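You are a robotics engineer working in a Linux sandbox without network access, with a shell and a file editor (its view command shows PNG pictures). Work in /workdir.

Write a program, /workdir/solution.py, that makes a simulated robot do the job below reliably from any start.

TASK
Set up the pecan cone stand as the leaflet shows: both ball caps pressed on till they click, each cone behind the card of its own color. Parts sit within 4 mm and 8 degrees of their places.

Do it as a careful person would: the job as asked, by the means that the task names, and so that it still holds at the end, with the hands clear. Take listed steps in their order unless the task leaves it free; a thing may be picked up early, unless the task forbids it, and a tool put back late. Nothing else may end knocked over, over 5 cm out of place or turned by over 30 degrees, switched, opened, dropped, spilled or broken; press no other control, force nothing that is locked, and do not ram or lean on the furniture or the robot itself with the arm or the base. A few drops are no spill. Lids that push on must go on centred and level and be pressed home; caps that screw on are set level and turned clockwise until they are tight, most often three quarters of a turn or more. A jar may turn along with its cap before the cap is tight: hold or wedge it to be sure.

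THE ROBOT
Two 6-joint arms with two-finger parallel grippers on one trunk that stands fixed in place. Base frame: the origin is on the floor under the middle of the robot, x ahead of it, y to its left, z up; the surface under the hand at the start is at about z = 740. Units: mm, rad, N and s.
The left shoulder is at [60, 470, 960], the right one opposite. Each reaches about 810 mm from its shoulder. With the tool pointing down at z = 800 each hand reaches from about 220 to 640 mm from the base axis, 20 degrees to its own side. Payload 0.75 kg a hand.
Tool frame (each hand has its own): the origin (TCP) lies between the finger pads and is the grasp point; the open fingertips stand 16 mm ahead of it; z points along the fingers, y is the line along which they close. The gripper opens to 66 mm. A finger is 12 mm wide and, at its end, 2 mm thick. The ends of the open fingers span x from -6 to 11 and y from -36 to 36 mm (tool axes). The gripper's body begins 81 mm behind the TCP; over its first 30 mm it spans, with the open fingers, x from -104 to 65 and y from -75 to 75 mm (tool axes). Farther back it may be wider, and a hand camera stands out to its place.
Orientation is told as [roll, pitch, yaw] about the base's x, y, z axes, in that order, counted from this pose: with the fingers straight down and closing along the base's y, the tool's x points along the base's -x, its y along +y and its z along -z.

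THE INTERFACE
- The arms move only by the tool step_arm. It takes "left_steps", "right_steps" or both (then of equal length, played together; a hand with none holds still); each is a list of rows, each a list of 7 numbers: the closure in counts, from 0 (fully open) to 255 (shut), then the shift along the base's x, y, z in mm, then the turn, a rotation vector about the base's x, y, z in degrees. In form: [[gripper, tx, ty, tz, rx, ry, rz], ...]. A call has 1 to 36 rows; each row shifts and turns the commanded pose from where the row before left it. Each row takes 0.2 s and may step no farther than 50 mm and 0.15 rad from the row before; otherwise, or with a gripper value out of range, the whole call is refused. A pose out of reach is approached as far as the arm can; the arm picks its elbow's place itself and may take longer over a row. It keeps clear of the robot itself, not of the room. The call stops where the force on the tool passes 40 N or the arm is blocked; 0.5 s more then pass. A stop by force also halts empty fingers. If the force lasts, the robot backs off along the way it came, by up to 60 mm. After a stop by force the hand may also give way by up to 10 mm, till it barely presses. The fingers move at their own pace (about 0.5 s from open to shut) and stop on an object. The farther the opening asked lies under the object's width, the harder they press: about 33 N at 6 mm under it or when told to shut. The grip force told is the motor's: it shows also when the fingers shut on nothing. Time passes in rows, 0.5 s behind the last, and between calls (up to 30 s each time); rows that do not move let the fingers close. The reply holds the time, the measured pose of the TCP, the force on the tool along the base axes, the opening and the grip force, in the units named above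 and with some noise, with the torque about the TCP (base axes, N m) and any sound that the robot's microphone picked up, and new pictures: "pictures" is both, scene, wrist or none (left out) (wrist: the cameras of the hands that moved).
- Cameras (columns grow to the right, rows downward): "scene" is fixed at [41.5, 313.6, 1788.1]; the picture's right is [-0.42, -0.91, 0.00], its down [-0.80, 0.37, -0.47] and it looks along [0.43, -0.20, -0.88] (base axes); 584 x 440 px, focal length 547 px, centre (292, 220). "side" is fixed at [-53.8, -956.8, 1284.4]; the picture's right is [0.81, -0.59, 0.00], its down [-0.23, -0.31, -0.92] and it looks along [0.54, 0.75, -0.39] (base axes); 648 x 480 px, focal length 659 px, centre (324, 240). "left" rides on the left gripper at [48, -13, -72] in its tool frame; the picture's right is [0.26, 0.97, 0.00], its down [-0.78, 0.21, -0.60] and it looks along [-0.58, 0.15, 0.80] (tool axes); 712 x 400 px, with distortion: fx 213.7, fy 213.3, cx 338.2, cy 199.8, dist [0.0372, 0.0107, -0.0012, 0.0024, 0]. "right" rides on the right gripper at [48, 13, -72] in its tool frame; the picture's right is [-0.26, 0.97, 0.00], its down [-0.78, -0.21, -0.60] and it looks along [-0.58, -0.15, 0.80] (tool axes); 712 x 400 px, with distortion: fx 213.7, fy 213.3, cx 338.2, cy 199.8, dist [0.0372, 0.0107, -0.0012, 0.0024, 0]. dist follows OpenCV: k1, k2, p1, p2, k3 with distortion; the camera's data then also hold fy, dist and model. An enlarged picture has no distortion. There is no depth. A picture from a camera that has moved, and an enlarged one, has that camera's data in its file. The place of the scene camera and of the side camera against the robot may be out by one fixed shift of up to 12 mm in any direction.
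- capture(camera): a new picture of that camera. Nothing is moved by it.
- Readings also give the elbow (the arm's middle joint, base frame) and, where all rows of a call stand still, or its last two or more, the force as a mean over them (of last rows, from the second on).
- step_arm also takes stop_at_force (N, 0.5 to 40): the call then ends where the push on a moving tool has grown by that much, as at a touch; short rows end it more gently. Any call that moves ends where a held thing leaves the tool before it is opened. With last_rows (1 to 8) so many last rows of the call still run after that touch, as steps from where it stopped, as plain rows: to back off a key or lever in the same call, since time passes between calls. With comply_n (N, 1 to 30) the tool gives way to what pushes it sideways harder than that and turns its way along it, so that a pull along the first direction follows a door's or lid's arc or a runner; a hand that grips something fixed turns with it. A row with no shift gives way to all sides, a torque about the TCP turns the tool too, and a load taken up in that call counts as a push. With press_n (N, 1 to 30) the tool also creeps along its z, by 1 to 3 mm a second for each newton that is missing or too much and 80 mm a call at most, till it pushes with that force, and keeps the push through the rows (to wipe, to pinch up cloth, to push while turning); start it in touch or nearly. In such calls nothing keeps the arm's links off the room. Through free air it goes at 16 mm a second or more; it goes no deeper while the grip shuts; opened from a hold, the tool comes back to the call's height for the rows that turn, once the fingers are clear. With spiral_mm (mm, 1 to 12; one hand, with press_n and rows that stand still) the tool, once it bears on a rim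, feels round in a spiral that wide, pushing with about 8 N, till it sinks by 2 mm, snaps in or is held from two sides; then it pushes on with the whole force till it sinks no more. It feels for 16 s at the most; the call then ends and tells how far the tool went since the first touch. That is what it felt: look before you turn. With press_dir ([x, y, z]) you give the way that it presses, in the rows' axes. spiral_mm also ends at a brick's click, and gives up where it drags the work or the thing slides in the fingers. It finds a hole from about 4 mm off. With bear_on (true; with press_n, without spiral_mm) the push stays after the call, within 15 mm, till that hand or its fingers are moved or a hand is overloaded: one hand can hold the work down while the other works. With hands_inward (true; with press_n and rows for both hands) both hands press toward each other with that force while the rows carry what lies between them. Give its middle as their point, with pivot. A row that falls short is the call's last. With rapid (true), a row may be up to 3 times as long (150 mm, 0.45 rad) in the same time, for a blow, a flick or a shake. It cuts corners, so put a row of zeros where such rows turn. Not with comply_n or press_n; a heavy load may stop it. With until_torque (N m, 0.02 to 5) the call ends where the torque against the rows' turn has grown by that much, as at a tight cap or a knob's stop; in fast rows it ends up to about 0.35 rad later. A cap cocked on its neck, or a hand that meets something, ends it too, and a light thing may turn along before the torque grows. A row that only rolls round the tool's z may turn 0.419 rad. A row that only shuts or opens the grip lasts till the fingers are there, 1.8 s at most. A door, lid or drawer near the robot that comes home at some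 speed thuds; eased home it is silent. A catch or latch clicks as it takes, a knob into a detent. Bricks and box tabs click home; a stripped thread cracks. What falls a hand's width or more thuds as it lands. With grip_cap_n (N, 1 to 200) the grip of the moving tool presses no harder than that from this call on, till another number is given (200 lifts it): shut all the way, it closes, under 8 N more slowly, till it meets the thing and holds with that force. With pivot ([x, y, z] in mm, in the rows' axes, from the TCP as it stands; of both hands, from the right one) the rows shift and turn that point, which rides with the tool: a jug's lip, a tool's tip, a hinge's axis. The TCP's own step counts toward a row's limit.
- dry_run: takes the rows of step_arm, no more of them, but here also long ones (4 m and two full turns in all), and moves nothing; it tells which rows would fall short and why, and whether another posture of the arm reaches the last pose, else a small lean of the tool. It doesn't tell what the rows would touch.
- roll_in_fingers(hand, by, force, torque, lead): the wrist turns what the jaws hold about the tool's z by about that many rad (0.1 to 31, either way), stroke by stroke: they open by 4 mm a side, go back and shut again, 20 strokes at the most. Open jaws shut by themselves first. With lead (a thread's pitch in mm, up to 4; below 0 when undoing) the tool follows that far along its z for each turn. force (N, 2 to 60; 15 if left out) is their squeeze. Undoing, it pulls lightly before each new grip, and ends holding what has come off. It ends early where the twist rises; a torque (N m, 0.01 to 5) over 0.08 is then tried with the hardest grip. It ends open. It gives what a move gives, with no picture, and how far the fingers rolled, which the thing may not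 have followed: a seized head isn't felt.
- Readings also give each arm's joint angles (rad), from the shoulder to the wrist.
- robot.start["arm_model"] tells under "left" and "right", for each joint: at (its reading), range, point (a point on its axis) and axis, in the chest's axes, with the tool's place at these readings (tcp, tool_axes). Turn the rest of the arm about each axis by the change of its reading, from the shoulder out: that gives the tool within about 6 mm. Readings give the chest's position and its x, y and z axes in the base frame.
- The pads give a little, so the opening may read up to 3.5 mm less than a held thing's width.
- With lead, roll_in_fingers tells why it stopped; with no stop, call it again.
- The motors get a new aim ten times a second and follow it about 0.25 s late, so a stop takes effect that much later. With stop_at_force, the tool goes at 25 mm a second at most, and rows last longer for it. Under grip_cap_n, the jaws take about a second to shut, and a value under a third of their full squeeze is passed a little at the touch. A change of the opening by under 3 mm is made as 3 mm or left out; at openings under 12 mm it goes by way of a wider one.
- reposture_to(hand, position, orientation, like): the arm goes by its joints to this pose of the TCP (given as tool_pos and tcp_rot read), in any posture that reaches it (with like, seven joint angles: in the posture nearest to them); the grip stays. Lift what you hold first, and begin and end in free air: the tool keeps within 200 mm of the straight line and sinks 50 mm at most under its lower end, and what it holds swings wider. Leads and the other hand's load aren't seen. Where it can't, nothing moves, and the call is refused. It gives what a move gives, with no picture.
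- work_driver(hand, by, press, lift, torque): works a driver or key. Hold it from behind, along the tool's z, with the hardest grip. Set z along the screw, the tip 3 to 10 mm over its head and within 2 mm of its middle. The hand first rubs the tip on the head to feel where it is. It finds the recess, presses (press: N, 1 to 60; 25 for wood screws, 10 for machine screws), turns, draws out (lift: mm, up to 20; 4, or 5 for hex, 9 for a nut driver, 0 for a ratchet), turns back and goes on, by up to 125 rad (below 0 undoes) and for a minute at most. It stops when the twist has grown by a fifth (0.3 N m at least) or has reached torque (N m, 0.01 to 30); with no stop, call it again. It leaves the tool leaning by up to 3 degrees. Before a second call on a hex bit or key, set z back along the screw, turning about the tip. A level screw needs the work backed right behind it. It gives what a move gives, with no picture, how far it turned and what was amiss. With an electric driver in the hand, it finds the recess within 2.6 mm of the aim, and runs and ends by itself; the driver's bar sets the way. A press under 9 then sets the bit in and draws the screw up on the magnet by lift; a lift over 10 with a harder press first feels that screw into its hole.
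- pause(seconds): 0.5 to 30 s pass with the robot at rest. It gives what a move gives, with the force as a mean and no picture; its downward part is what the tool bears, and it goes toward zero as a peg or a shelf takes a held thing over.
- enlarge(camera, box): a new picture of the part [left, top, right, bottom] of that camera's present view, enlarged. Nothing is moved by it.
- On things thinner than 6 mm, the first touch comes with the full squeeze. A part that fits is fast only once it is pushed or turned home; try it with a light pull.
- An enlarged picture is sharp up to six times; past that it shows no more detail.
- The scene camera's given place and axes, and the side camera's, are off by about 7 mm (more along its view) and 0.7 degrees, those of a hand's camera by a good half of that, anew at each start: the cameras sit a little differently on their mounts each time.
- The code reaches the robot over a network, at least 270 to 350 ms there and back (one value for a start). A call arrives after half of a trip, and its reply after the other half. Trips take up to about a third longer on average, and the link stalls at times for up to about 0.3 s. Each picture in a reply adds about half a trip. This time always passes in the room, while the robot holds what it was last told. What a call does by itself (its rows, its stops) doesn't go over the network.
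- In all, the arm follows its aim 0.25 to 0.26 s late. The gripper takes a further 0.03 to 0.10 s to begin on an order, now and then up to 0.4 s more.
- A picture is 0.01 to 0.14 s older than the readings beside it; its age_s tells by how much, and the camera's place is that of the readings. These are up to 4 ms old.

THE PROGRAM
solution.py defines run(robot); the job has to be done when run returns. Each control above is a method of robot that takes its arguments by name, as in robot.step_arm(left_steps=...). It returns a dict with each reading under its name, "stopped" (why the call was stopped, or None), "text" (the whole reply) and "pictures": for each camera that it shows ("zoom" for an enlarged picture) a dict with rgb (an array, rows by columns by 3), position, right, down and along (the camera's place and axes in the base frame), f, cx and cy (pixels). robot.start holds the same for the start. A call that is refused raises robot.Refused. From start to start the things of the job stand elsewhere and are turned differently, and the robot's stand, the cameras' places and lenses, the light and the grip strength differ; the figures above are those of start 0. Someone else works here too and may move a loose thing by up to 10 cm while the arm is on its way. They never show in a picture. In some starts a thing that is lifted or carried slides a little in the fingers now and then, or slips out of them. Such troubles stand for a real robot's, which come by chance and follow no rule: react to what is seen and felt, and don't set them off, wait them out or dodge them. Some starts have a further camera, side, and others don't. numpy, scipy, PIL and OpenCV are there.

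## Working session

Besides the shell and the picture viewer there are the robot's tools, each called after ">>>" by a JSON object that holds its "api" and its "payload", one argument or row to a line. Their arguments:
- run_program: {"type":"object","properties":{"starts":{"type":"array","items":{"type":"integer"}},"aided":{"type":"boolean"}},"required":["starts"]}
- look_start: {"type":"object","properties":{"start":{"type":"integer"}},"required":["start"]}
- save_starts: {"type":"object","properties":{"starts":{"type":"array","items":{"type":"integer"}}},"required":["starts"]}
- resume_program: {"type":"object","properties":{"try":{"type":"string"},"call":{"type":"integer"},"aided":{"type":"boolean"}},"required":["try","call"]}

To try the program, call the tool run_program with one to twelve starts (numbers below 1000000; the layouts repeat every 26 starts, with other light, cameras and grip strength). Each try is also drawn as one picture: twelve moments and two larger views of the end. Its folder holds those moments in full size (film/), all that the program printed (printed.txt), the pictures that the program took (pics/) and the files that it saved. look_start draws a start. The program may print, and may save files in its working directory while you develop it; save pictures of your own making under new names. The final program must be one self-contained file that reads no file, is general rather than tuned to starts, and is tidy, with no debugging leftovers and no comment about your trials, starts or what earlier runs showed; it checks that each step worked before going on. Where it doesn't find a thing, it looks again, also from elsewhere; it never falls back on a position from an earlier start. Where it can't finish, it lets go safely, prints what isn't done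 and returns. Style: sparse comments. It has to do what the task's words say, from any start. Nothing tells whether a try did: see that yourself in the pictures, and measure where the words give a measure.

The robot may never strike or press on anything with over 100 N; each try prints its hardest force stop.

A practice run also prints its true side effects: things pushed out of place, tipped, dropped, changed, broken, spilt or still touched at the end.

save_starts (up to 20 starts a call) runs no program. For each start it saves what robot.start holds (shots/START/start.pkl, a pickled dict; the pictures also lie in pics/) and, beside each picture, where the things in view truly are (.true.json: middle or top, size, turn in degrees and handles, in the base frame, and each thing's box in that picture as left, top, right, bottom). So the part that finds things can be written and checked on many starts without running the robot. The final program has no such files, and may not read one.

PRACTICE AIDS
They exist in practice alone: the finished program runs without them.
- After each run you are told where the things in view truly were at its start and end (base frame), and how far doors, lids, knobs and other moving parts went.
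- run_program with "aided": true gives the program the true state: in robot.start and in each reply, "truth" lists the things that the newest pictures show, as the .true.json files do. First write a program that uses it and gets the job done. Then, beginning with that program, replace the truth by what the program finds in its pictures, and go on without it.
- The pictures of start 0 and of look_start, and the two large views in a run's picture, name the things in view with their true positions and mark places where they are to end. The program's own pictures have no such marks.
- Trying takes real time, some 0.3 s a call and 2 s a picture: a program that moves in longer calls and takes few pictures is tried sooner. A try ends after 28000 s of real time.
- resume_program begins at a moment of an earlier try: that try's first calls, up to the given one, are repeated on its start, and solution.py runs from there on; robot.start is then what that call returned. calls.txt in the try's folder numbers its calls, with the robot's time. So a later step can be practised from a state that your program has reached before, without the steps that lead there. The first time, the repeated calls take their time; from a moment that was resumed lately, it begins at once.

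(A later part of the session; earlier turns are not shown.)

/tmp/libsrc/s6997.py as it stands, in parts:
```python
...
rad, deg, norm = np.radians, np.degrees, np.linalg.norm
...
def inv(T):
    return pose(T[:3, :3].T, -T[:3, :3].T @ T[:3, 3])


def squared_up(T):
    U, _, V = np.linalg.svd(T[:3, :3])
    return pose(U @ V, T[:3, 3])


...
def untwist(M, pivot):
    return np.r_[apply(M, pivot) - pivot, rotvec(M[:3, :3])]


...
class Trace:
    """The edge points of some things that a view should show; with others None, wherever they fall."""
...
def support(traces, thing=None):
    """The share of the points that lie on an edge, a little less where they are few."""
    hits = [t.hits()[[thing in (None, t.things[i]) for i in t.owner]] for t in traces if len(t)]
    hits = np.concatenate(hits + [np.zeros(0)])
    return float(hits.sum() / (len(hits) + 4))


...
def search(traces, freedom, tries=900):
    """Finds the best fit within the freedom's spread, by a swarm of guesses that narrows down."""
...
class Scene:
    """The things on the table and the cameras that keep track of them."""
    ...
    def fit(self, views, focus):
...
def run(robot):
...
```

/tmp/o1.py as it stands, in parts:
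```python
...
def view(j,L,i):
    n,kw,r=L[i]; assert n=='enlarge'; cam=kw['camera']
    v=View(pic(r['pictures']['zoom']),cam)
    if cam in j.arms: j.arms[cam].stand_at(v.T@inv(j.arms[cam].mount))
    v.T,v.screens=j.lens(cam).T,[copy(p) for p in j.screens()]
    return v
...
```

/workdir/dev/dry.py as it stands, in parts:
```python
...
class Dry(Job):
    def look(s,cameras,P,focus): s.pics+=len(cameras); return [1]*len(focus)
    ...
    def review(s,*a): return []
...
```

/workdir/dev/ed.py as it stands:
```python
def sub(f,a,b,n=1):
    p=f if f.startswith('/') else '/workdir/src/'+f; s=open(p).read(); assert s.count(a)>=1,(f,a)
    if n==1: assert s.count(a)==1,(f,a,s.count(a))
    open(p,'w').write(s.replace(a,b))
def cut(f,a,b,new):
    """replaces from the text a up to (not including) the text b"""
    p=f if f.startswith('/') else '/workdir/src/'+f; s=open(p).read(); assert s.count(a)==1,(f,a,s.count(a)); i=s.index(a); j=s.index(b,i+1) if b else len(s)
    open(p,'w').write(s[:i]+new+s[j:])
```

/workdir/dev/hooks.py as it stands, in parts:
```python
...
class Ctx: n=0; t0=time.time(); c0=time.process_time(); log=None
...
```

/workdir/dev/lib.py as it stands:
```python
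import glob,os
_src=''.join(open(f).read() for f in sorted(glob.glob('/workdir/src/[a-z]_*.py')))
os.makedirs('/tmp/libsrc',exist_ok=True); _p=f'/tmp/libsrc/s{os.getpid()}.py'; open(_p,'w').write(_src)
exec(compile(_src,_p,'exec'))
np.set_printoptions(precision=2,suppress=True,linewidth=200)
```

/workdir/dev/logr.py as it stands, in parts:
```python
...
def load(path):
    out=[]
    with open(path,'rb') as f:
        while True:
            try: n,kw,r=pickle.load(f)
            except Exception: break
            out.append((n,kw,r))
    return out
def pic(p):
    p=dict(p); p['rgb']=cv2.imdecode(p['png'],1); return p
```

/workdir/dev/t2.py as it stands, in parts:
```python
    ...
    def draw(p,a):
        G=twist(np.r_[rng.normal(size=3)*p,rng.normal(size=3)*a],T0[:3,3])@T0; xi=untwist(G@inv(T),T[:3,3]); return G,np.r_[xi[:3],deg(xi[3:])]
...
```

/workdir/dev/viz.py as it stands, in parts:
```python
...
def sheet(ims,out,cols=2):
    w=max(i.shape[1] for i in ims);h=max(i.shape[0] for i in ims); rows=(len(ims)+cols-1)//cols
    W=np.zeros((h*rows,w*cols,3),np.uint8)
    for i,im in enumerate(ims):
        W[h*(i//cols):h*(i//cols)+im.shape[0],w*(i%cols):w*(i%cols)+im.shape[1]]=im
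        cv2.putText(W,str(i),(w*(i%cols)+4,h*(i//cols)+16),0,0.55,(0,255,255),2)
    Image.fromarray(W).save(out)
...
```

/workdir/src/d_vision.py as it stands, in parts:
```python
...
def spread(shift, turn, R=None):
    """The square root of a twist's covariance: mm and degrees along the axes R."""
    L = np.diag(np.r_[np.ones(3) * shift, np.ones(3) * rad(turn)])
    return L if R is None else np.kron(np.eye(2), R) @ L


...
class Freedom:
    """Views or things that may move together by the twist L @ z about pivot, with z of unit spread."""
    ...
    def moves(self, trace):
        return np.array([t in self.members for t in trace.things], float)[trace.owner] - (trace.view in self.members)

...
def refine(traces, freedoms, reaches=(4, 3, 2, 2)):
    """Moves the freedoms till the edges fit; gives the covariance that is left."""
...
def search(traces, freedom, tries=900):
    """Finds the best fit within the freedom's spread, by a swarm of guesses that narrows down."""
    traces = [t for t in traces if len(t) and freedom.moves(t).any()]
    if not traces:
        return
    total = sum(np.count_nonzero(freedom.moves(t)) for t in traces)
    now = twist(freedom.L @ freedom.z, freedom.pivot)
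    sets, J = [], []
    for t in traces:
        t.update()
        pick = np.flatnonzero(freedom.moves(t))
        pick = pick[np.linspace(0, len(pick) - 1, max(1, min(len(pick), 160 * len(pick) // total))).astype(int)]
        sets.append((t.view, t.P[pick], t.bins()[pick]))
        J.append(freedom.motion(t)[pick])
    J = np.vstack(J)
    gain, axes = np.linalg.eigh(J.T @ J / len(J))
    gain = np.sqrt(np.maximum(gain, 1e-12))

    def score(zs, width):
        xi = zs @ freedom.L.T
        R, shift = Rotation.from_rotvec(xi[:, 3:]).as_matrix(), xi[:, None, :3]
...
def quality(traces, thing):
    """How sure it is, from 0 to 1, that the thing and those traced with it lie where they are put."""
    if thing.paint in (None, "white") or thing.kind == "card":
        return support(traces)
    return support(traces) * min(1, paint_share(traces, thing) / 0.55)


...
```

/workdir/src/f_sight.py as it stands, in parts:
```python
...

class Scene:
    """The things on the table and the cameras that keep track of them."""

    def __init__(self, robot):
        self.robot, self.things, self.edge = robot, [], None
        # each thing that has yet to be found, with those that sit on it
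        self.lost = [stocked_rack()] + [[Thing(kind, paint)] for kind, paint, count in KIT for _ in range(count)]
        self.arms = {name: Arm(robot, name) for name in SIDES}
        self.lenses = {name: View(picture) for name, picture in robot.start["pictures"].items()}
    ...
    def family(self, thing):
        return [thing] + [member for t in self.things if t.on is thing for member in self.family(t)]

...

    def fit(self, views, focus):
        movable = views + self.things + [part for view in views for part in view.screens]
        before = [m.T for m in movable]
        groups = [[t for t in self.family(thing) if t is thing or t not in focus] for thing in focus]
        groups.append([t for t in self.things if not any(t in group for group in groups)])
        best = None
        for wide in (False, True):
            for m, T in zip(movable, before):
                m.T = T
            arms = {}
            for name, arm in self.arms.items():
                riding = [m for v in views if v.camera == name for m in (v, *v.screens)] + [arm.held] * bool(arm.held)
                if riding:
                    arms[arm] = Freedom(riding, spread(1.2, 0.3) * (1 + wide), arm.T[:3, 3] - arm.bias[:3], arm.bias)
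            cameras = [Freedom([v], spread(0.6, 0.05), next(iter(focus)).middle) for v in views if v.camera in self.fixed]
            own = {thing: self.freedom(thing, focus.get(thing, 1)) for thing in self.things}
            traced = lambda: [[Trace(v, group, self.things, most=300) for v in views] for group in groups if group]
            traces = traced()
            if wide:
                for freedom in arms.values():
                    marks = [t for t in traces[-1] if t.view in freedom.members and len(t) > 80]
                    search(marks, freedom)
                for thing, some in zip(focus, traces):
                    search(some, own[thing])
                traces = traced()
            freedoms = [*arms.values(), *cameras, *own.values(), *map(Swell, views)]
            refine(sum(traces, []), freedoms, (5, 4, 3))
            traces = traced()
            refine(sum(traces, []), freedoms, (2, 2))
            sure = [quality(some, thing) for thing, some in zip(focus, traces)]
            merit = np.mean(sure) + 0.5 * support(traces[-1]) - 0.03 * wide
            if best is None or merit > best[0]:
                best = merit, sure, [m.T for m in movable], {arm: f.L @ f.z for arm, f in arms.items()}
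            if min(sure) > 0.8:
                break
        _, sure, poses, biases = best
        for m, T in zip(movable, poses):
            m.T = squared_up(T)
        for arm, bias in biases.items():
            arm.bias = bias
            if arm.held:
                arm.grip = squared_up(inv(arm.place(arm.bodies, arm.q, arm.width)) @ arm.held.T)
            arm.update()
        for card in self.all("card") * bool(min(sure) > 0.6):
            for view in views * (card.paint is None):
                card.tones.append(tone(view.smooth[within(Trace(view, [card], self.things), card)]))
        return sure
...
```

```bash
cd /workdir && cat > dev/replay.py <<'EOF'
"""replays a logged run with the code that made it, and stores the state before each fit: replay.py run [srcdir]"""
import sys,os,glob,pickle,io; sys.path.insert(0,'/workdir/dev')
import numpy as np, hooks
from logr import load,pic
run_=sys.argv[1]; srcdir=sys.argv[2] if len(sys.argv)>2 else '/workdir/src'
G={'__name__':'<solution>'}; exec(compile(''.join(open(f).read() for f in sorted(glob.glob(srcdir+'/[a-z]_*.py'))),'src','exec'),G)
L=load(f'/workdir/runs/{run_}/log.pkl')
class Replay:
    class Refused(Exception): pass
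    def __init__(s): s.n=0; s.start=s.full(0)
    def full(s,i):
        r=dict(L[i][2]); r['pictures']={c:dict(pic(p),index=i) for c,p in r['pictures'].items()}; return r
    def __getattr__(s,name):
        def call(**kw):
            if s.n+1>=len(L): raise SystemExit('end')
            n,k,r=L[s.n+1]
            if n!=name:
                if name=='reposture_to': raise s.Refused()
                raise SystemExit(f'diverged at {s.n+1}: {name} vs {n}')
            s.n+=1; return s.full(s.n)
        return call
robot=Replay(); hooks.Ctx.G=G; hooks.Ctx.log=robot
out=f'/workdir/runs/{run_}/fits'; os.makedirs(out,exist_ok=True)
vi=G['View'].__init__
def vi2(s,p,camera=None): vi(s,p,camera); s.index=p.get('index')
G['View'].__init__=vi2
def dump(name,job,views,extra):
    for l in job.lenses.values():
        for a in ('rgb','smooth','distances','paints'): l.__dict__.pop(a,None)
    with open(f'{out}/{name}.pkl','wb') as f: hooks.P(f).dump((job,[(v.index,v.camera,v.T,v.screens,v.doubt) for v in views],extra))
cnt=[0]; fit=G['Scene'].fit; review=G['Scene'].review
def fit2(s,views,focus):
    cnt[0]+=1; dump(f'f{cnt[0]:03d}',s,views,focus); return fit(s,views,focus)
def review2(s,views,sought=None):
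    dump(f'r{robot.n:04d}',s,views,sought); return review(s,views,sought)
G['Scene'].fit=fit2; G['Scene'].review=review2
G['run'](robot); print(run_,'done',robot.n,cnt[0])
EOF
cp -r src /tmp/src_031; export OMP_NUM_THREADS=1
(python3 dev/replay.py 031_start60 /tmp/src_031; python3 dev/replay.py 031_start57 /tmp/src_031) > /tmp/rp1.txt 2>&1 &
(python3 dev/replay.py 031_start26 /tmp/src_031; python3 dev/replay.py 031_start55 /tmp/src_031) > /tmp/rp2.txt 2>&1 &
sleep 240; cat /tmp/rp1.txt /tmp/rp2.txt | tail -20; ls runs/031_start60/fits | wc -l; du -sh runs/031_start60/fits; df -h /workdir | tail -1
```

```text
the cap isn't where it was; looking again
the post doesn't go in; looking again
the sign isn't where it was; looking again
the red cone isn't where it was; looking again
the red cone isn't where it was; looking again
the stand is set up
031_start60 done 1010 114
the stand is set up
031_start26 done 901 110
144
31M	runs/031_start60/fits
/dev/vda        252G  5.8G   76G   8% /
```

```bash
cd /workdir && cat > dev/fb.py <<'EOF'
"""from lib import *; from fb import *; job,views,extra=state(globals(),run,'f055')"""
import hooks,pickle,functools
from logr import load,pic
@functools.cache
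def log(run): return load(f'/workdir/runs/{run}/log.pkl')
def state(G,run,name):
    class L: pass
    hooks.Ctx.G=G; hooks.Ctx.log=L()
    class U(hooks.U):
        def find_class(s,m,n): return G[n] if m.startswith('<') else super().find_class(m,n)
    with open(f'/workdir/runs/{run}/fits/{name}.pkl','rb') as f: job,vs,extra=U(f).load()
    views=[]
    for i,cam,T,screens,doubt in vs:
        v=G['View'](pic(log(run)[i][2]['pictures']['zoom']),cam); v.T,v.screens,v.doubt=T,screens,doubt; views.append(v)
    if 'upgrade' in G: G['upgrade'](job)
    return job,views,extra
EOF
cat > /tmp/a1.py <<'EOF'
import sys; sys.path.insert(0,'/workdir/dev')
from lib import *; from fb import *; from viz import draw,sheet
import lib
job,views,focus=state(globals(),'031_start60','f055')
a=job.arms['right']; post=a.held; T0=post.T.copy()
print([round(support([Trace(v,job.things)]),2) for v in views],[round(support([Trace(v,[post],job.things)]),2) for v in views],a.bias)
sheet([draw([Trace(v,job.things,most=900)],1) for v in views],'/tmp/v.jpg',3)
G=Scene.fit.__globals__; rf=G['refine']; se=G['search']
def rf2(traces,fr,re):
    r=rf(traces,fr,re); print('refine',re,(fr[0].L@fr[0].z)[:3],deg((fr[0].L@fr[0].z)[3:]),untwist(post.T@inv(T0),T0[:3,3])[:3],[round(support([Trace(v,job.things)]),2) for v in views],[round(support([Trace(v,[post],job.things)]),2) for v in views]); return r
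def se2(traces,f,*a):
    se(traces,f,*a); print('search',f.z)
G['refine']=rf2; G['search']=se2
print(job.fit(views,focus))
EOF
export OMP_NUM_THREADS=1; python3 /tmp/a1.py
```

```text
[0.28, 0.64, 0.67] [0.15, 0.25, 0.22] [0. 0. 0. 0. 0. 0.]
refine (5, 4, 3) [-0.39 -0.16  0.52] [ 0.08 -0.27 -0.11] [1.38 0.22 0.2 ] [0.61, 0.74, 0.71] [0.96, 0.15, 0.28]
refine (2, 2) [-0.22 -0.03  0.77] [ 0.09 -0.19 -0.17] [1.46 0.39 0.42] [0.63, 0.75, 0.74] [0.96, 0.15, 0.24]
search [-1.39 -1.65  0.52  1.09 -0.4  -0.78]
search [-0.51 -0.7  -0.13  0.03 -0.29 -0.7 ]
search [-0.04 -0.   -0.04]
refine (5, 4, 3) [-3.49 -4.17  2.06] [ 0.65 -0.08 -0.33] [-2.01 -3.2   1.97] [0.58, 0.73, 0.73] [0.95, 0.23, 0.26]
refine (2, 2) [-3.79 -4.31  2.4 ] [ 0.61 -0.07 -0.3 ] [-2.24 -3.22  2.08] [0.61, 0.73, 0.71] [0.96, 0.23, 0.25]
[0.593613683056492, 0.6479319826485863]
```

View /tmp/v.jpg

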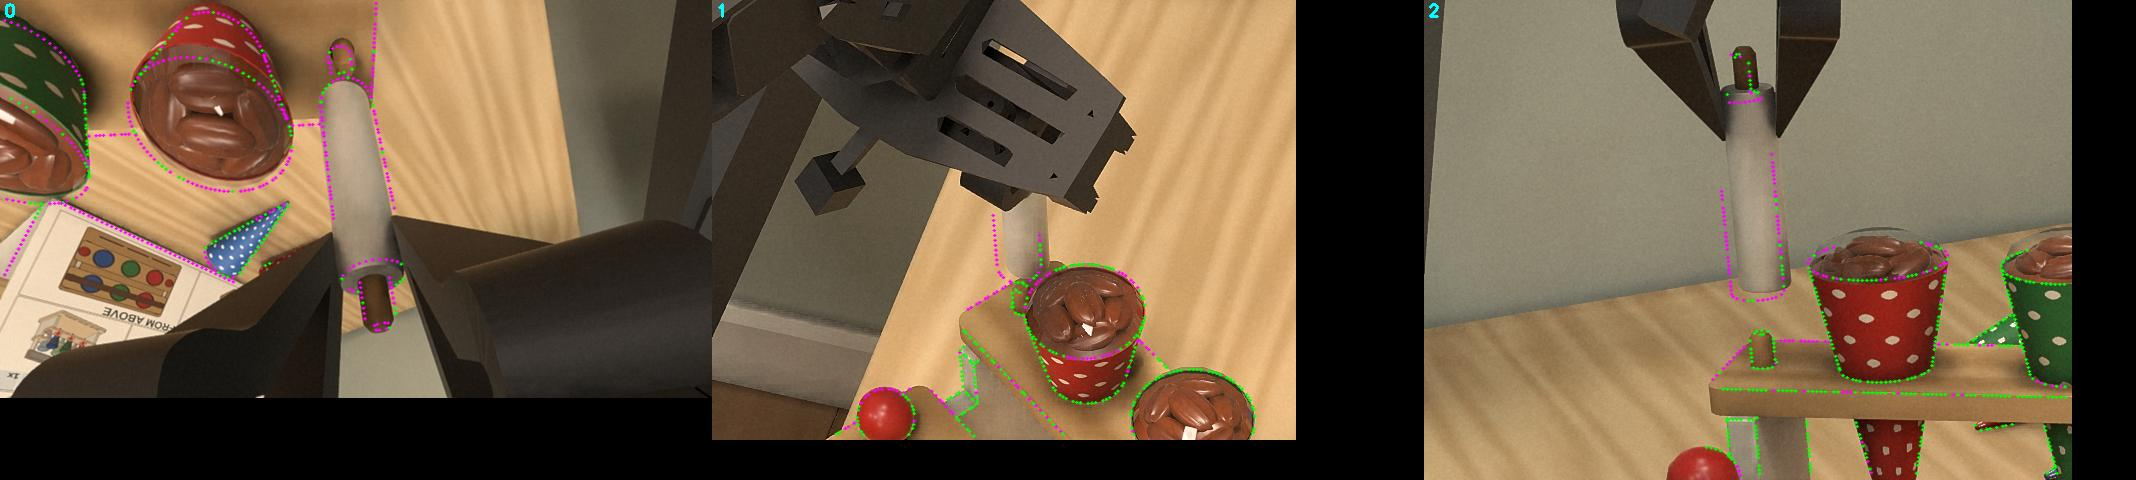

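```bash
cd /workdir && cat /tmp/rp1.txt /tmp/rp2.txt | grep "done [0-9]"; grep -h "holds" runs/031_*/dev.txt runs/030_*/dev.txt | python3 -c "
import sys,re,collections,numpy as np
d=collections.defaultdict(list)
for l in sys.stdin:
    m=re.search(r'holds (\w+) (.*) off \[(.*)\] tilt (.*)',l)
    if m and m[1]=='True': d[m[2].split()[-1]].append(list(map(float,m[3].split()))+[float(m[4])])
for k,v in d.items(): v=np.array(v); print(k,len(v),v.mean(0).round(2),v.std(0).round(2))
"; python3 - <<'EOF'
import glob,json
f=sorted(glob.glob('/workdir/runs/031_start26/*'))
print([x.split('/')[-1] for x in f])
EOF
```

```text
031_start60 done 1010 114
031_start26 done 901 110
board 40 [0.01 0.19 0.13 0.31] [0.44 0.48 0.54 0.24]
shelf 38 [ 0.04 -0.22  0.41  0.27] [0.56 0.43 0.4  0.49]
cap 27 [-0.14  0.05  0.71  0.31] [0.54 0.48 0.71 0.39]
cone 52 [-0.05 -0.21 -0.52  0.58] [0.3  0.46 0.61 0.72]
post 28 [0.06 0.12 0.35 0.31] [0.34 0.65 0.26 0.25]
sign 14 [-0.19 -0.08  0.26  0.69] [0.6  0.7  0.24 0.31]
card 34 [ 0.36 -1.12  0.95  4.87] [0.53 1.45 1.2  4.06]
rack 3 [-1.67 -2.03  0.    7.93] [0.26 0.87 0.94 2.13]
['calls.txt', 'ck', 'dev.txt', 'film', 'film.png', 'fits', 'log.pkl', 'looks', 'pics', 'printed.txt', 'solution.py']
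```

```bash
cd /workdir && cat dev/ed.py && python3 - <<'EOF'
import sys; sys.path.insert(0,'dev')
from ed import *
cut('f_sight.py','    def fit(self, views, focus):','        for arm, bias in biases.items():','''    def fit(self, views, focus):
        groups = [[t for t in self.family(thing) if t is thing or t not in focus] for thing in focus]
        groups.append([t for t in self.things if not any(t in group for group in groups)])
        traced = lambda: [[Trace(v, group, self.things, most=300) for v in views if group] for group in groups]
        arms = {}
        for name, arm in self.arms.items():
            riding = [m for v in views if v.camera == name for m in (v, *v.screens)] + [arm.held] * bool(arm.held)
            if riding:
                arms[arm] = Freedom(riding, spread(1.6, 0.4), arm.T[:3, 3] - arm.bias[:3], arm.bias)
        own = {thing: self.freedom(thing, focus.get(thing, 1)) for thing in self.things}
        freedoms = [*arms.values(), *own.values(), *map(Swell, views)]
        freedoms += [Freedom([v], spread(0.6, 0.05), next(iter(focus)).middle) for v in views if v.camera in self.fixed]
        movable = views + self.things + [part for view in views for part in view.screens]
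        best = first = Snapshot(movable, freedoms)
        for attempt in ("as is", "things anew", "arms anew"):
            (best if attempt == "arms anew" else first).restore()
            traces = traced()
            if attempt == "things anew":
                for freedom in arms.values():
                    search([t for t in traces[-1] if t.view in freedom.members and len(t) > 80], freedom)
                for thing, some in zip(focus, traces):
                    search(some, own[thing])
            if attempt == "arms anew":
                for freedom in arms.values():
                    search(sum(traces, []), freedom)
            for reaches in ((5, 4, 3), (2, 2)):
                traces = traced()
                refine(sum(traces, []), freedoms, reaches)
            sure = [quality(some, thing) for thing, some in zip(focus, traces)]
            stray = sum(f.z @ f.z for f in arms.values())
            merit = np.mean(sure) + 0.3 * support(traces[-1]) - 0.002 * stray - 0.01 * (best is not first)
            if merit > best.merit:
                best = Snapshot(movable, freedoms, merit, sure)
            if min(best.sure) > 0.8:
                break
        best.restore()
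        sure, biases = best.sure, {arm: f.L @ f.z for arm, f in arms.items()}
''')
sub('f_sight.py','class Scene:','''class Snapshot:
    """The state of a fit, and how good it is."""

    def __init__(self, movable, freedoms, merit=-np.inf, sure=()):
        self.poses, self.zs = {m: squared_up(m.T) for m in movable}, {f: f.z for f in freedoms}
        self.merit, self.sure = merit, sure

    def restore(self):
        for m, T in self.poses.items():
            m.T = T
        for freedom, z in self.zs.items():
            freedom.z = z


class Scene:''')
sub('d_vision.py','''    total = sum(np.count_nonzero(freedom.moves(t)) for t in traces)
''','''    total = sum(np.sqrt(np.count_nonzero(freedom.moves(t))) for t in traces)
''')
sub('d_vision.py','''        pick = pick[np.linspace(0, len(pick) - 1, max(1, min(len(pick), 160 * len(pick) // total))).astype(int)]
''','''        pick = pick[np.linspace(0, len(pick) - 1, min(len(pick), 1 + int(160 * np.sqrt(len(pick)) / total))).astype(int)]
''')
EOF
sed -n '/def fit/,/return sure/p' src/f_sight.py | tail -22; export OMP_NUM_THREADS=1; python3 /tmp/a1.py | cut -c1-200
```

```text
def sub(f,a,b,n=1):
    p=f if f.startswith('/') else '/workdir/src/'+f; s=open(p).read(); assert s.count(a)>=1,(f,a)
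    if n==1: assert s.count(a)==1,(f,a,s.count(a))
    open(p,'w').write(s.replace(a,b))
def cut(f,a,b,new):
    """replaces from the text a up to (not including) the text b"""
    p=f if f.startswith('/') else '/workdir/src/'+f; s=open(p).read(); assert s.count(a)==1,(f,a,s.count(a)); i=s.index(a); j=s.index(b,i+1) if b else len(s)
    open(p,'w').write(s[:i]+new+s[j:])
                    search(sum(traces, []), freedom)
            for reaches in ((5, 4, 3), (2, 2)):
                traces = traced()
                refine(sum(traces, []), freedoms, reaches)
            sure = [quality(some, thing) for thing, some in zip(focus, traces)]
            stray = sum(f.z @ f.z for f in arms.values())
            merit = np.mean(sure) + 0.3 * support(traces[-1]) - 0.002 * stray - 0.01 * (best is not first)
            if merit > best.merit:
                best = Snapshot(movable, freedoms, merit, sure)
            if min(best.sure) > 0.8:
                break
        best.restore()
        sure, biases = best.sure, {arm: f.L @ f.z for arm, f in arms.items()}
        for arm, bias in biases.items():
            arm.bias = bias
            if arm.held:
                arm.grip = squared_up(inv(arm.place(arm.bodies, arm.q, arm.width)) @ arm.held.T)
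            arm.update()
        for card in self.all("card") * bool(min(sure) > 0.6):
            for view in views * (card.paint is None):
                card.tones.append(tone(view.smooth[within(Trace(view, [card], self.things), card)]))
        return sure
[0.28, 0.64, 0.67] [0.15, 0.25, 0.22] [0. 0. 0. 0. 0. 0.]
refine (5, 4, 3) [-0.46 -0.19  0.51] [ 0.06 -0.29 -0.1 ] [1.33 0.19 0.15] [0.62, 0.75, 0.73] [0.96, 0.22, 0.3]
refine (2, 2) [-0.28 -0.06  0.88] [ 0.11 -0.17 -0.22] [1.42 0.46 0.4 ] [0.62, 0.75, 0.72] [0.96, 0.18, 0.25]
search [ 0.44 -0.35  1.66  0.52  0.47 -0.78]
search [-0.8  -1.3   0.73  0.58  0.19  0.24]
search [-0.68 -0.49 -0.82]
refine (5, 4, 3) [ 1.33 -0.34  2.23] [ 0.19  0.23 -0.5 ] [2.65 0.28 1.85] [0.73, 0.78, 0.82] [0.95, 0.7, 0.86]
refine (2, 2) [ 1.46 -0.05  2.2 ] [ 0.11  0.22 -0.56] [2.66 0.31 1.98] [0.73, 0.78, 0.83] [0.96, 0.71, 0.86]
search [ 0.97  0.16  1.99 -0.46  0.8  -1.19]
refine (5, 4, 3) [1.23 0.13 2.95] [-0.2   0.14 -0.43] [2.6  0.29 2.33] [0.83, 0.78, 0.82] [0.95, 0.84, 0.8]
refine (2, 2) [1.36 0.21 3.03] [-0.18  0.19 -0.45] [2.63 0.33 2.57] [0.82, 0.79, 0.82] [0.96, 0.85, 0.77]
[0.89209078566076, 0.7677366452523294]
```

```bash
cd /workdir && cat /tmp/rp1.txt /tmp/rp2.txt | grep "done [0-9]\|diverg"; cat > dev/fitbench.py <<'EOF'
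"""fitbench.py out run... : refits the stored looks, beside the logged results"""
import sys,re,glob,time; sys.path.insert(0,'/workdir/dev')
from lib import *; from fb import *
out=open(sys.argv[1],'w')
for run_ in sys.argv[2:]:
    old={int(m[1]):m[2] for m in re.finditer(r'look(\d+) (.*)',open(f'/workdir/runs/{run_}/dev.txt').read())}
    for f in sorted(glob.glob(f'/workdir/runs/{run_}/fits/f*.pkl')):
        n=int(f[-7:-4]); job,views,focus=state(globals(),run_,f'f{n:03d}'); T0={t:t.T.copy() for t in focus}; t0=time.process_time()
        sure=job.fit(views,focus); dt=time.process_time()-t0
        o=re.findall(r'(\d\.\d\d) d\[([^\]]*)\]',old[n]); s0=[float(a) for a,b in o]; d0=np.array([list(map(float,b.split())) for a,b in o])
        d=np.array([untwist(t.T@inv(T0[t]),T0[t][:3,3])[:3] for t in focus]); dd=d-d0
        rel=dd[0]-dd[1] if len(dd)>1 else dd[0]
        sup0=np.mean([float(x) for x in re.findall(r'[a-z](\d\.\d\d)',old[n].split()[0])]); sup=np.mean([support([Trace(v,job.things)]) for v in views])
        print(run_[-2:],n,str(next(iter(focus))).replace(' ','_'),len(views),f'{s0[0]:.2f} {sure[0]:.2f} {sup0:.2f} {sup:.2f} {norm(rel):.1f} {dt:.1f}',rel.round(1),file=out,flush=True)
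EOF
export OMP_NUM_THREADS=1; python3 dev/fitbench.py /tmp/fb1.txt 031_start60 031_start55 > /tmp/e1.txt 2>&1 & python3 dev/fitbench.py /tmp/fb2.txt 031_start26 031_start57 > /tmp/e2.txt 2>&1 & wait; cat /tmp/e1.txt /tmp/e2.txt | tail; cat /tmp/fb1.txt /tmp/fb2.txt | awk '{n++;a+=$5;b+=$6;c+=$7;d+=$8;t+=$10} END{print n,a/n,b/n,c/n,d/n,t/n}';  cat /tmp/fb1.txt /tmp/fb2.txt | awk '$9>0.9 || $6<0.6'
```

```text
031_start60 done 1010 114
031_start26 done 901 110
360 0.815861 0.819306 0.824472 0.828583 0.985833
60 6 shelf 1 0.81 0.81 0.65 0.73 1.1 0.5 [1.1 0.1 0. ]
60 35 cap 3 0.73 0.79 0.70 0.83 1.4 1.6 [0.8 1.  0.6]
60 36 cap 3 0.78 0.74 0.81 0.81 1.5 1.5 [-0.2 -0.3 -1.4]
60 42 blue_cone 1 0.85 0.92 0.85 0.93 2.0 0.4 [-1.4  1.5  0. ]
60 47 green_cone 3 0.83 0.89 0.80 0.81 1.4 2.1 [-0.2 -0.9  1.1]
60 52 red_cone 3 0.88 0.85 0.74 0.75 1.1 2.2 [ 0.4  1.  -0.2]
60 55 post 3 0.59 0.89 0.68 0.81 7.4 2.0 [5.9 4.4 0.5]
60 56 post 3 0.61 0.91 0.69 0.83 6.9 1.7 [5.5 4.  1. ]
60 57 post 3 0.66 0.89 0.73 0.83 6.1 1.8 [ 4.3  4.2 -1.1]
60 58 post 3 0.65 0.92 0.72 0.83 5.3 1.8 [ 3.6  3.7 -1.1]
60 59 post 3 0.67 0.92 0.72 0.83 4.7 1.9 [ 3.2  3.2 -0.8]
60 60 post 3 0.70 0.92 0.74 0.85 4.4 1.7 [ 3.   3.  -1.1]
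60 61 post 3 0.89 0.85 0.79 0.82 1.9 1.3 [ 0.7  1.8 -0. ]
60 63 post 3 0.87 0.88 0.81 0.84 1.4 1.1 [0.8 0.2 1.2]
60 73 sign 2 0.88 0.90 0.86 0.87 5.1 1.1 [-0.2  4.2  2.9]
60 79 blue_cone 3 0.83 0.86 0.74 0.73 1.8 2.1 [-0.3  0.6 -1.6]
60 92 blue_card 1 0.89 0.47 0.84 0.83 1.3 0.6 [-1.3 -0.3  0. ]
60 93 blue_card 3 0.85 0.62 0.80 0.82 4.8 2.2 [-3.4 -2.6  2.1]
60 96 blue_card 3 0.66 0.70 0.77 0.77 1.8 1.8 [-1.8  0.3  0.1]
55 40 cap 3 0.55 0.56 0.79 0.79 0.1 1.7 [-0.  -0.1 -0. ]
55 41 cap 3 0.60 0.65 0.83 0.83 1.2 1.8 [-0.3  0.3  1.1]
55 47 cap 3 0.78 0.67 0.84 0.84 2.4 1.9 [ 0.1 -0.3 -2.4]
26 37 cap 3 0.54 0.63 0.83 0.83 3.2 1.8 [ 0.3 -0.4  3.2]
26 42 cap 3 0.55 0.57 0.85 0.85 0.1 1.7 [-0.1  0.   0. ]
26 43 cap 3 0.59 0.59 0.86 0.86 0.1 1.8 [-0.  -0.1  0. ]
26 47 blue_cone 3 0.88 0.95 0.87 0.88 1.1 1.4 [-0.3 -0.8  0.6]
26 69 sign 2 0.95 0.97 0.91 0.92 3.2 1.3 [ 2.9 -1.  -1.2]
26 81 green_cone 1 0.93 0.94 0.92 0.91 1.0 0.1 [-0.3  1.  -0. ]
26 89 red_cone 3 0.94 0.93 0.89 0.89 2.4 1.4 [ 2.  -1.1 -0.8]
26 91 red_cone 1 0.84 0.64 0.97 0.72 1.0 0.4 [ 0.4 -0.9 -0. ]
57 24 shelf 1 0.47 0.47 0.66 0.66 0.1 0.5 [0.1 0.  0. ]
57 26 shelf 3 0.57 0.56 0.72 0.72 0.1 1.8 [-0.1 -0.1  0. ]
57 27 shelf 3 0.45 0.48 0.68 0.69 0.5 1.7 [-0.1  0.3  0.5]
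57 28 shelf 3 0.49 0.49 0.67 0.66 0.1 1.5 [-0.1  0.1  0. ]
57 29 shelf 3 0.55 0.55 0.72 0.72 0.0 1.8 [-0.  0. -0.]
57 30 shelf 3 0.56 0.56 0.67 0.67 0.1 1.9 [ 0. -0.  0.]
57 31 shelf 3 0.58 0.58 0.72 0.72 0.1 1.9 [ 0.   0.1 -0.1]
57 32 shelf 3 0.56 0.56 0.68 0.68 0.1 2.1 [-0.   0.1 -0. ]
57 33 shelf 3 0.59 0.59 0.72 0.72 0.1 2.1 [ 0.   0.1 -0.1]
57 34 shelf 3 0.52 0.52 0.66 0.66 0.1 2.0 [-0.   0.1 -0.1]
57 35 shelf 3 0.56 0.56 0.70 0.70 0.1 2.3 [-0.1 -0.1 -0. ]
57 36 shelf 3 0.54 0.54 0.66 0.66 0.1 2.1 [-0. -0. -0.]
57 37 shelf 3 0.55 0.54 0.71 0.71 0.1 2.2 [ 0.1 -0.  -0. ]
57 38 shelf 3 0.57 0.57 0.67 0.67 0.0 2.0 [-0. -0. -0.]
57 39 shelf 3 0.49 0.49 0.69 0.70 0.9 2.3 [-0.3  0.4  0.7]
57 40 shelf 3 0.51 0.51 0.65 0.65 0.1 2.4 [-0.  -0.1  0. ]
57 41 shelf 3 0.59 0.59 0.72 0.72 0.0 2.3 [-0. -0.  0.]
57 42 shelf 3 0.54 0.54 0.66 0.66 0.1 2.2 [ 0.   0.1 -0. ]
57 43 shelf 3 0.57 0.57 0.71 0.71 0.1 2.0 [-0.   0.  -0.1]
57 44 shelf 3 0.55 0.56 0.71 0.72 1.3 2.0 [-0.2  0.7  1.1]
57 45 shelf 3 0.55 0.55 0.69 0.69 0.0 1.8 [-0. -0. -0.]
57 46 shelf 3 0.51 0.51 0.70 0.70 0.1 1.9 [ 0.  0. -0.]
57 47 shelf 3 0.55 0.54 0.68 0.68 0.0 2.3 [-0.  0. -0.]
57 48 shelf 3 0.55 0.56 0.71 0.71 0.1 2.3 [-0.1 -0.  -0. ]
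57 49 shelf 3 0.56 0.57 0.69 0.69 0.0 2.1 [-0.  0.  0.]
57 50 shelf 3 0.55 0.55 0.70 0.70 0.1 2.2 [ 0.1  0.  -0. ]
57 51 shelf 3 0.56 0.56 0.68 0.68 0.1 2.4 [ 0.1 -0.   0. ]
57 52 shelf 3 0.57 0.57 0.71 0.71 0.0 2.3 [-0.  0.  0.]
57 53 shelf 3 0.52 0.52 0.68 0.67 0.1 2.3 [ 0.   0.  -0.1]
57 54 shelf 3 0.58 0.57 0.72 0.72 0.1 1.9 [-0.  -0.1 -0.1]
57 55 shelf 3 0.55 0.58 0.68 0.68 0.2 2.1 [-0.2 -0.1  0.1]
57 56 shelf 3 0.56 0.56 0.71 0.71 0.2 2.0 [-0.1  0.2 -0. ]
57 57 shelf 3 0.46 0.46 0.65 0.66 0.2 2.1 [ 0.1 -0.  -0.2]
57 58 shelf 3 0.57 0.57 0.71 0.71 0.0 2.4 [-0.  0. -0.]
57 59 shelf 3 0.46 0.45 0.67 0.67 0.1 2.4 [-0.1  0.   0. ]
57 60 shelf 3 0.59 0.59 0.72 0.72 0.2 2.0 [0.1 0.1 0. ]
57 61 shelf 3 0.49 0.48 0.65 0.67 1.5 2.3 [-0.5 -1.2  0.7]
57 62 shelf 3 0.59 0.59 0.75 0.74 0.1 2.3 [ 0.1 -0.1 -0.1]
57 63 shelf 3 0.59 0.59 0.73 0.73 0.2 2.1 [-0.  -0.1  0.1]
57 64 shelf 3 0.45 0.49 0.59 0.60 0.3 2.3 [-0.1 -0.2 -0.2]
57 65 shelf 3 0.56 0.56 0.70 0.71 0.1 2.4 [ 0.1 -0.   0. ]
57 66 shelf 3 0.50 0.50 0.69 0.69 0.1 2.4 [ 0.   0.1 -0.1]
57 67 shelf 3 0.46 0.45 0.68 0.68 0.1 2.0 [ 0.   0.  -0.1]
57 68 shelf 3 0.48 0.48 0.70 0.70 0.0 2.5 [ 0. -0. -0.]
57 70 shelf 3 0.48 0.48 0.69 0.69 0.2 2.3 [ 0.   0.2 -0.1]
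57 72 shelf 3 0.53 0.55 0.61 0.62 1.6 2.4 [ 0.5  1.5 -0.5]
57 73 shelf 3 0.46 0.47 0.68 0.69 0.1 2.3 [ 0. -0. -0.]
57 74 shelf 3 0.50 0.52 0.60 0.68 1.6 2.1 [ 0.4  1.5 -0.4]
57 75 shelf 3 0.44 0.45 0.67 0.68 0.1 1.9 [ 0.1 -0.  -0.1]
57 78 shelf 1 0.58 0.58 0.82 0.82 0.0 0.7 [ 0. -0.  0.]
57 80 shelf 3 0.44 0.45 0.71 0.71 0.0 2.4 [0. 0. 0.]
```

```bash
cd /workdir && grep -h "look9[23] " runs/031_start60/dev.txt; grep -h "look91 " runs/031_start26/dev.txt; cat > /tmp/a2.py <<'EOF'
import sys; sys.path.insert(0,'/workdir/dev')
from lib import *; from fb import *; from viz import draw,sheet
G=globals(); rf=refine; se=search; ims=[]
for spec in sys.argv[1:]:
    run_,n=spec.split(':'); job,views,focus=state(G,run_,n); t=next(iter(focus)); T0=t.T.copy()
    ims+=[draw([Trace(v,job.things,most=900)],1) for v in views[:1]]
    def rf2(traces,fr,re):
        r=rf(traces,fr,re)
        if len(re)==2: print('  refine',(fr[0].L@fr[0].z)[:3],deg((fr[0].L@fr[0].z)[3:]),untwist(t.T@inv(T0),T0[:3,3])[:3],[round(support([Trace(v,job.things)]),2) for v in views],[round(support([Trace(v,[t],job.things)]),2) for v in views])
        return r
    def se2(traces,f,*a): se(traces,f,*a); print('  search',f.z,[len(t) for t in traces])
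    G['refine']=rf2; G['search']=se2
    print(spec,job.fit(views,focus)); ims+=[draw([Trace(v,job.things,most=900)],1) for v in views[:1]]
sheet(ims,'/tmp/v.jpg',2)
EOF
export OMP_NUM_THREADS=1; python3 /tmp/a2.py 031_start60:f092 031_start26:f091
```

```text
[855] look92 right0.84 blue card 0.89 d[-0. -0.  0.] [ 0.   0.  -0.1] rb[-3.3  0.3 -2.4]0.69 0.4s
[868] look93 right0.83,scene0.77,side0.81 blue card 0.85 d[-1.2  1.  -2.6] [-0.4  0.6  0.4] | base 0.84 d[ 0.1 -1.1  0. ] [-0.   0.   0.2] rb[-0.6 -0.3 -1.3]0.65 1.2s
[760] look91 left0.97 red cone 0.84 d[0.9 1.6 0. ] [ 0.  -0.   0.1] lb[2.4 0.8 1. ]0.61 0.4s
031_start60:f092 [0.4724925563355753]
031_start26:f091 [0.6378240004363431]
```

View /tmp/v.jpg

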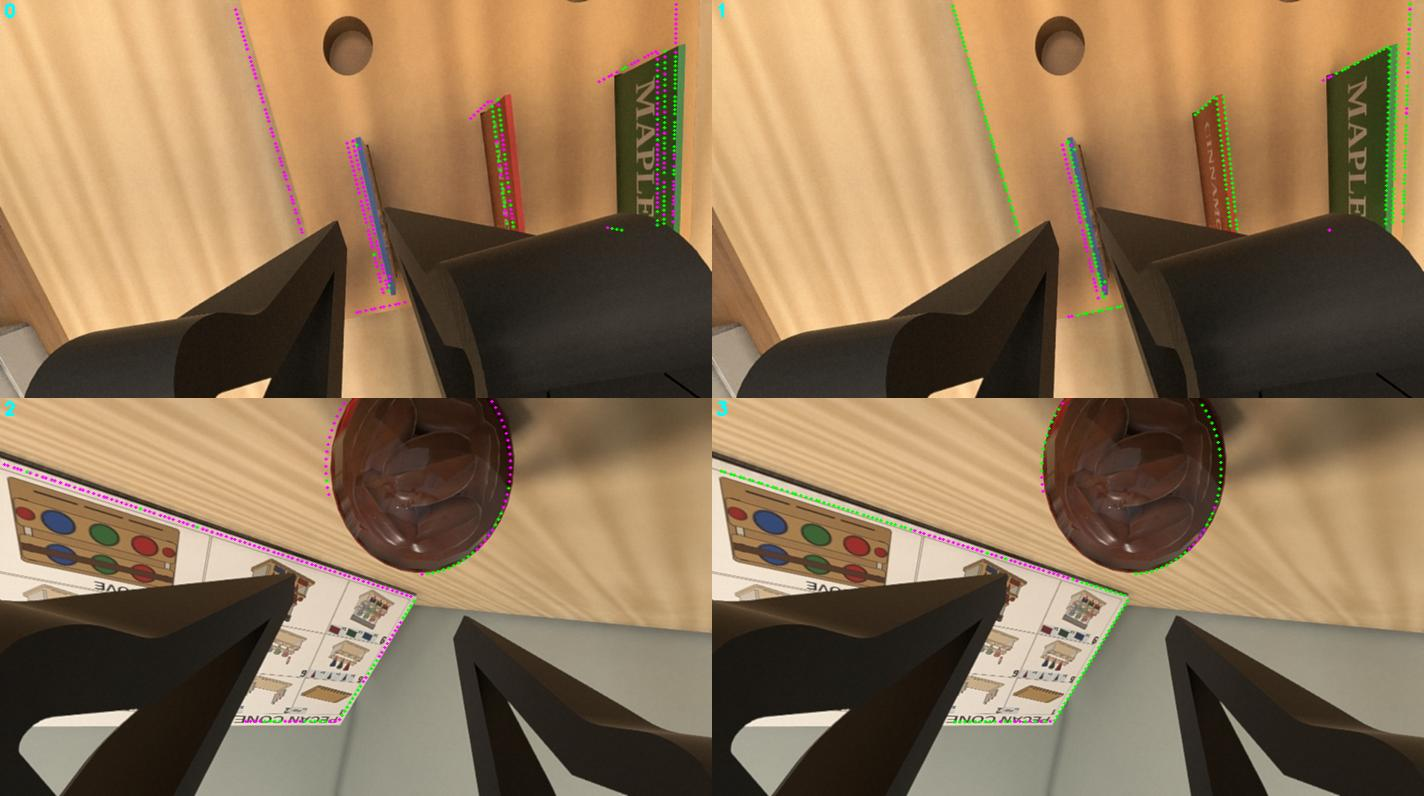

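```bash
cd /workdir && sed -i 's/^G=globals();/G=Scene.fit.__globals__;/' /tmp/a2.py && export OMP_NUM_THREADS=1; python3 /tmp/a2.py 031_start60:f092 031_start26:f091 031_start60:f093 031_start55:f047
```

```text
  refine [-0.83  0.84  2.95] [-0.18  0.32  0.23] [-0.41 -0.1   0.  ] [0.59] [0.49]
  search [-1.71  0.52 -1.53 -0.21  0.58  0.25] [247]
  search [ 0.4  -0.66 -0.16] [70]
  refine [-2.02  1.   -3.39] [-0.03  0.67  0.19] [-1.28 -0.33  0.  ] [0.83] [0.48]
  search [-1.26  0.62 -2.12 -0.07  1.69  0.47] [71, 246]
  refine [-2.01  1.   -3.39] [-0.02  0.68  0.19] [-1.26 -0.93  0.  ] [0.82] [0.46]
031_start60:f092 [0.4724925563355753]
  refine [ 0.29 -0.39  0.83] [ 0.65  0.08 -0.28] [1.28 0.71 0.  ] [0.72] [0.71]
  search [ 1.12 -0.37 -0.38 -0.14  0.16 -0.14] [135]
  search [-0.51 -0.52 -0.08] [50]
  refine [-1.26 -0.76  0.28] [-0.18  0.24 -0.24] [-3.43 -1.03  0.  ] [0.76] [0.27]
  search [ 0.25 -0.15  1.31  0.15  2.28  0.02] [50, 135]
  refine [-0.99 -0.44 -0.39] [-0.4   0.55 -0.1 ] [-2.1  -0.93 -0.  ] [0.79] [0.38]
031_start26:f091 [0.6378240004363431]
  refine [-0.11 -1.24 -0.11] [ 0.21 -0.09  0.18] [-0.01 -1.43  0.39] [0.81, 0.79, 0.68] [0.88, 0.0, 0.35]
  search [0. 0. 0. 0. 0. 0.] []
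  search [ 0.9  -0.76  0.33  1.46  0.17  0.24] [44, 0, 134]
  search [0.32 0.13 0.15] [167, 155, 300]
  refine [-0.79 -0.17 -1.02] [0.03 0.38 0.23] [-4.54 -1.35 -0.53] [0.91, 0.78, 0.74] [0.83, 0.0, 0.55]
  search [-0.49 -0.11 -0.64  0.09  0.95  0.57] [32, 0, 138, 171, 158, 300, 0, 13, 64]
  refine [-0.91 -0.2  -0.93] [0.01 0.34 0.19] [-4.52 -1.46 -0.54] [0.92, 0.79, 0.75] [0.84, 0.0, 0.55]
031_start60:f093 [0.6160159468772245, 0.8598466565298352]
  refine [0.14 0.37 0.01] [-0.01  0.05  0.05] [0.15 0.13 1.08] [0.84, 0.88, 0.79] [0.69, 0.41, 0.0]
  search [-0.4  -0.51 -0.78  0.61 -0.53  0.45] [152]
  search [ 0.06 -2.26 -1.2   1.31 -0.24 -0.24] [27, 18, 0]
  search [-0.39  0.09  0.07] [300, 300, 241]
  refine [-0.01 -0.63 -1.41] [ 0.28 -0.12  0.11] [-0.26 -0.17 -0.01] [0.65, 0.87, 0.79] [0.74, 0.39, 0.0]
  search [ 0.09  0.23  0.01 -0.03  0.12  0.14] [28, 18, 0, 300, 300, 244, 152, 0, 18]
  refine [ 0.14  0.38 -0.  ] [-0.01  0.05  0.06] [0.15 0.17 1.09] [0.84, 0.89, 0.79] [0.69, 0.49, 0.0]
031_start55:f047 [0.6685312845810646, 0.8337385622929261]
```

```bash
cd /workdir && python3 - <<'EOF'
import sys; sys.path.insert(0,'dev')
from ed import *
cut('f_sight.py','        for attempt in ("as is", "things anew", "arms anew"):','            for reaches in ((5, 4, 3), (2, 2)):','''        for afresh, arms_by, things_too in ((True, 0, False), (True, 1, True), (False, len(groups), False), (False, 0, True)):
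            (first if afresh else best).restore()
            traces = traced()
            for freedom in arms.values():
                search([t for some in traces[::-1][:arms_by] for t in some if len(t) > 15], freedom)
            for thing, some in zip(focus, traces * things_too):
                search(some, own[thing])
''')
EOF
export OMP_NUM_THREADS=1; python3 /tmp/a2.py 031_start60:f092 031_start26:f091 031_start60:f093 031_start60:f055 | grep -v search
```

```text
  refine [-0.83  0.84  2.95] [-0.18  0.32  0.23] [-0.41 -0.1   0.  ] [0.59] [0.49]
  refine [-2.02  1.   -3.39] [-0.03  0.67  0.19] [-1.28 -0.33  0.  ] [0.83] [0.48]
  refine [-2.01  1.   -3.39] [-0.02  0.68  0.19] [-1.26 -0.93  0.  ] [0.82] [0.46]
  refine [-2.02  0.99 -3.38] [-0.02  0.68  0.19] [0.62 1.04 0.  ] [0.93] [0.9]
031_start60:f092 [0.8964043198910229]
  refine [ 0.29 -0.39  0.83] [ 0.65  0.08 -0.28] [1.28 0.71 0.  ] [0.72] [0.71]
  refine [-1.26 -0.76  0.28] [-0.18  0.24 -0.24] [-3.43 -1.03  0.  ] [0.76] [0.27]
  refine [-0.99 -0.44 -0.39] [-0.4   0.55 -0.1 ] [-2.1  -0.93 -0.  ] [0.79] [0.38]
  refine [-0.46 -0.28  0.55] [ 0.45  0.34 -0.26] [-2.16 -0.01 -0.  ] [0.83] [0.74]
031_start26:f091 [0.6699177246308633]
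  refine [-0.11 -1.24 -0.11] [ 0.21 -0.09  0.18] [-0.01 -1.43  0.39] [0.81, 0.79, 0.68] [0.88, 0.0, 0.35]
  refine [-0.79 -0.17 -1.02] [0.03 0.38 0.23] [-4.54 -1.35 -0.53] [0.91, 0.78, 0.74] [0.83, 0.0, 0.55]
  refine [-0.91 -0.2  -0.93] [0.01 0.34 0.19] [-4.52 -1.46 -0.54] [0.92, 0.79, 0.75] [0.84, 0.0, 0.55]
  refine [-0.99 -0.27 -0.85] [0.01 0.31 0.16] [-3.12 -2.7  -0.46] [0.94, 0.79, 0.82] [0.88, 0.0, 0.85]
031_start60:f093 [0.8703597937871411, 0.8604110968664618]
  refine [-0.28 -0.06  0.88] [ 0.11 -0.17 -0.22] [1.42 0.46 0.4 ] [0.62, 0.75, 0.72] [0.96, 0.18, 0.25]
  refine [ 1.46 -0.05  2.2 ] [ 0.11  0.22 -0.56] [2.66 0.31 1.98] [0.73, 0.78, 0.83] [0.96, 0.71, 0.86]
  refine [1.36 0.21 3.03] [-0.18  0.19 -0.45] [2.63 0.33 2.57] [0.82, 0.79, 0.82] [0.96, 0.85, 0.77]
  refine [1.51 0.32 2.34] [-0.01  0.19 -0.51] [2.66 0.43 2.28] [0.81, 0.79, 0.88] [0.96, 0.85, 0.86]
031_start60:f055 [0.9350007448564197, 0.7844706298060379]
```

```bash
cd /workdir && export OMP_NUM_THREADS=1; (python3 dev/fitbench.py /tmp/fb1.txt 031_start60 031_start26 031_start55 > /tmp/e1.txt 2>&1 &) ; tail -2 /tmp/rp1.txt /tmp/rp2.txt; pgrep -fa replay; grep -H "left the tool\|slipped\|thud" runs/*/dev.txt | cut -c1-210; for r in runs/02[5-9]_* runs/03*; do echo -n "$r:$(grep -c 'set_fingers 0 ' $r/dev.txt 2>/dev/null) "; done
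```

```text
runs/026_start0/dev.txt:[357] !! stopped in row 6 (left hand): the held thing left the tool; the commanded pose is now the measured one ['stopped in row 6 (left hand): the held thing left the tool; the commande
runs/030_start0/dev.txt:[473] !! stopped in row 8 (right hand): the held thing left the tool; the commanded pose is now the measured one ['heard: thud', 'stopped in row 8 (right hand): the held thing left the t
runs/030_start0/dev.txt:[473] TROUBLE the cap slipped out of the right hand
runs/030_start0/dev.txt:[486] TROUBLE the cap slipped out of the right hand
runs/030_start0/dev.txt:[487] TROUBLE the cap slipped out of the right hand
runs/030_start0/dev.txt:[490] TROUBLE the cap slipped out of the right hand
runs/030_start0/dev.txt:[495] TROUBLE the cap slipped out of the right hand
runs/030_start0/dev.txt:[496] TROUBLE the cap slipped out of the right hand
runs/030_start0/dev.txt:[499] TROUBLE the cap slipped out of the right hand
runs/031_start57/dev.txt:[222] !! stopped in row 5 (left hand): the held thing left the tool; the commanded pose is now the measured one ['stopped in row 5 (left hand): the held thing left the tool; the command
runs/031_start57/dev.txt:[222] TROUBLE the shelf slipped out of the left hand
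runs/025_start0:1 runs/026_start0:3 runs/027_start0:8 runs/028_start0:5 runs/029_start0:5 runs/029_start27:6 runs/030_start0:10 runs/030_start27:25 runs/030_start30:28 runs/030_start37:27 runs/031_start26:25 runs/031_start55:10 runs/031_start57:10 runs/031_start60:22 tail: option used in invalid context -- 2
```

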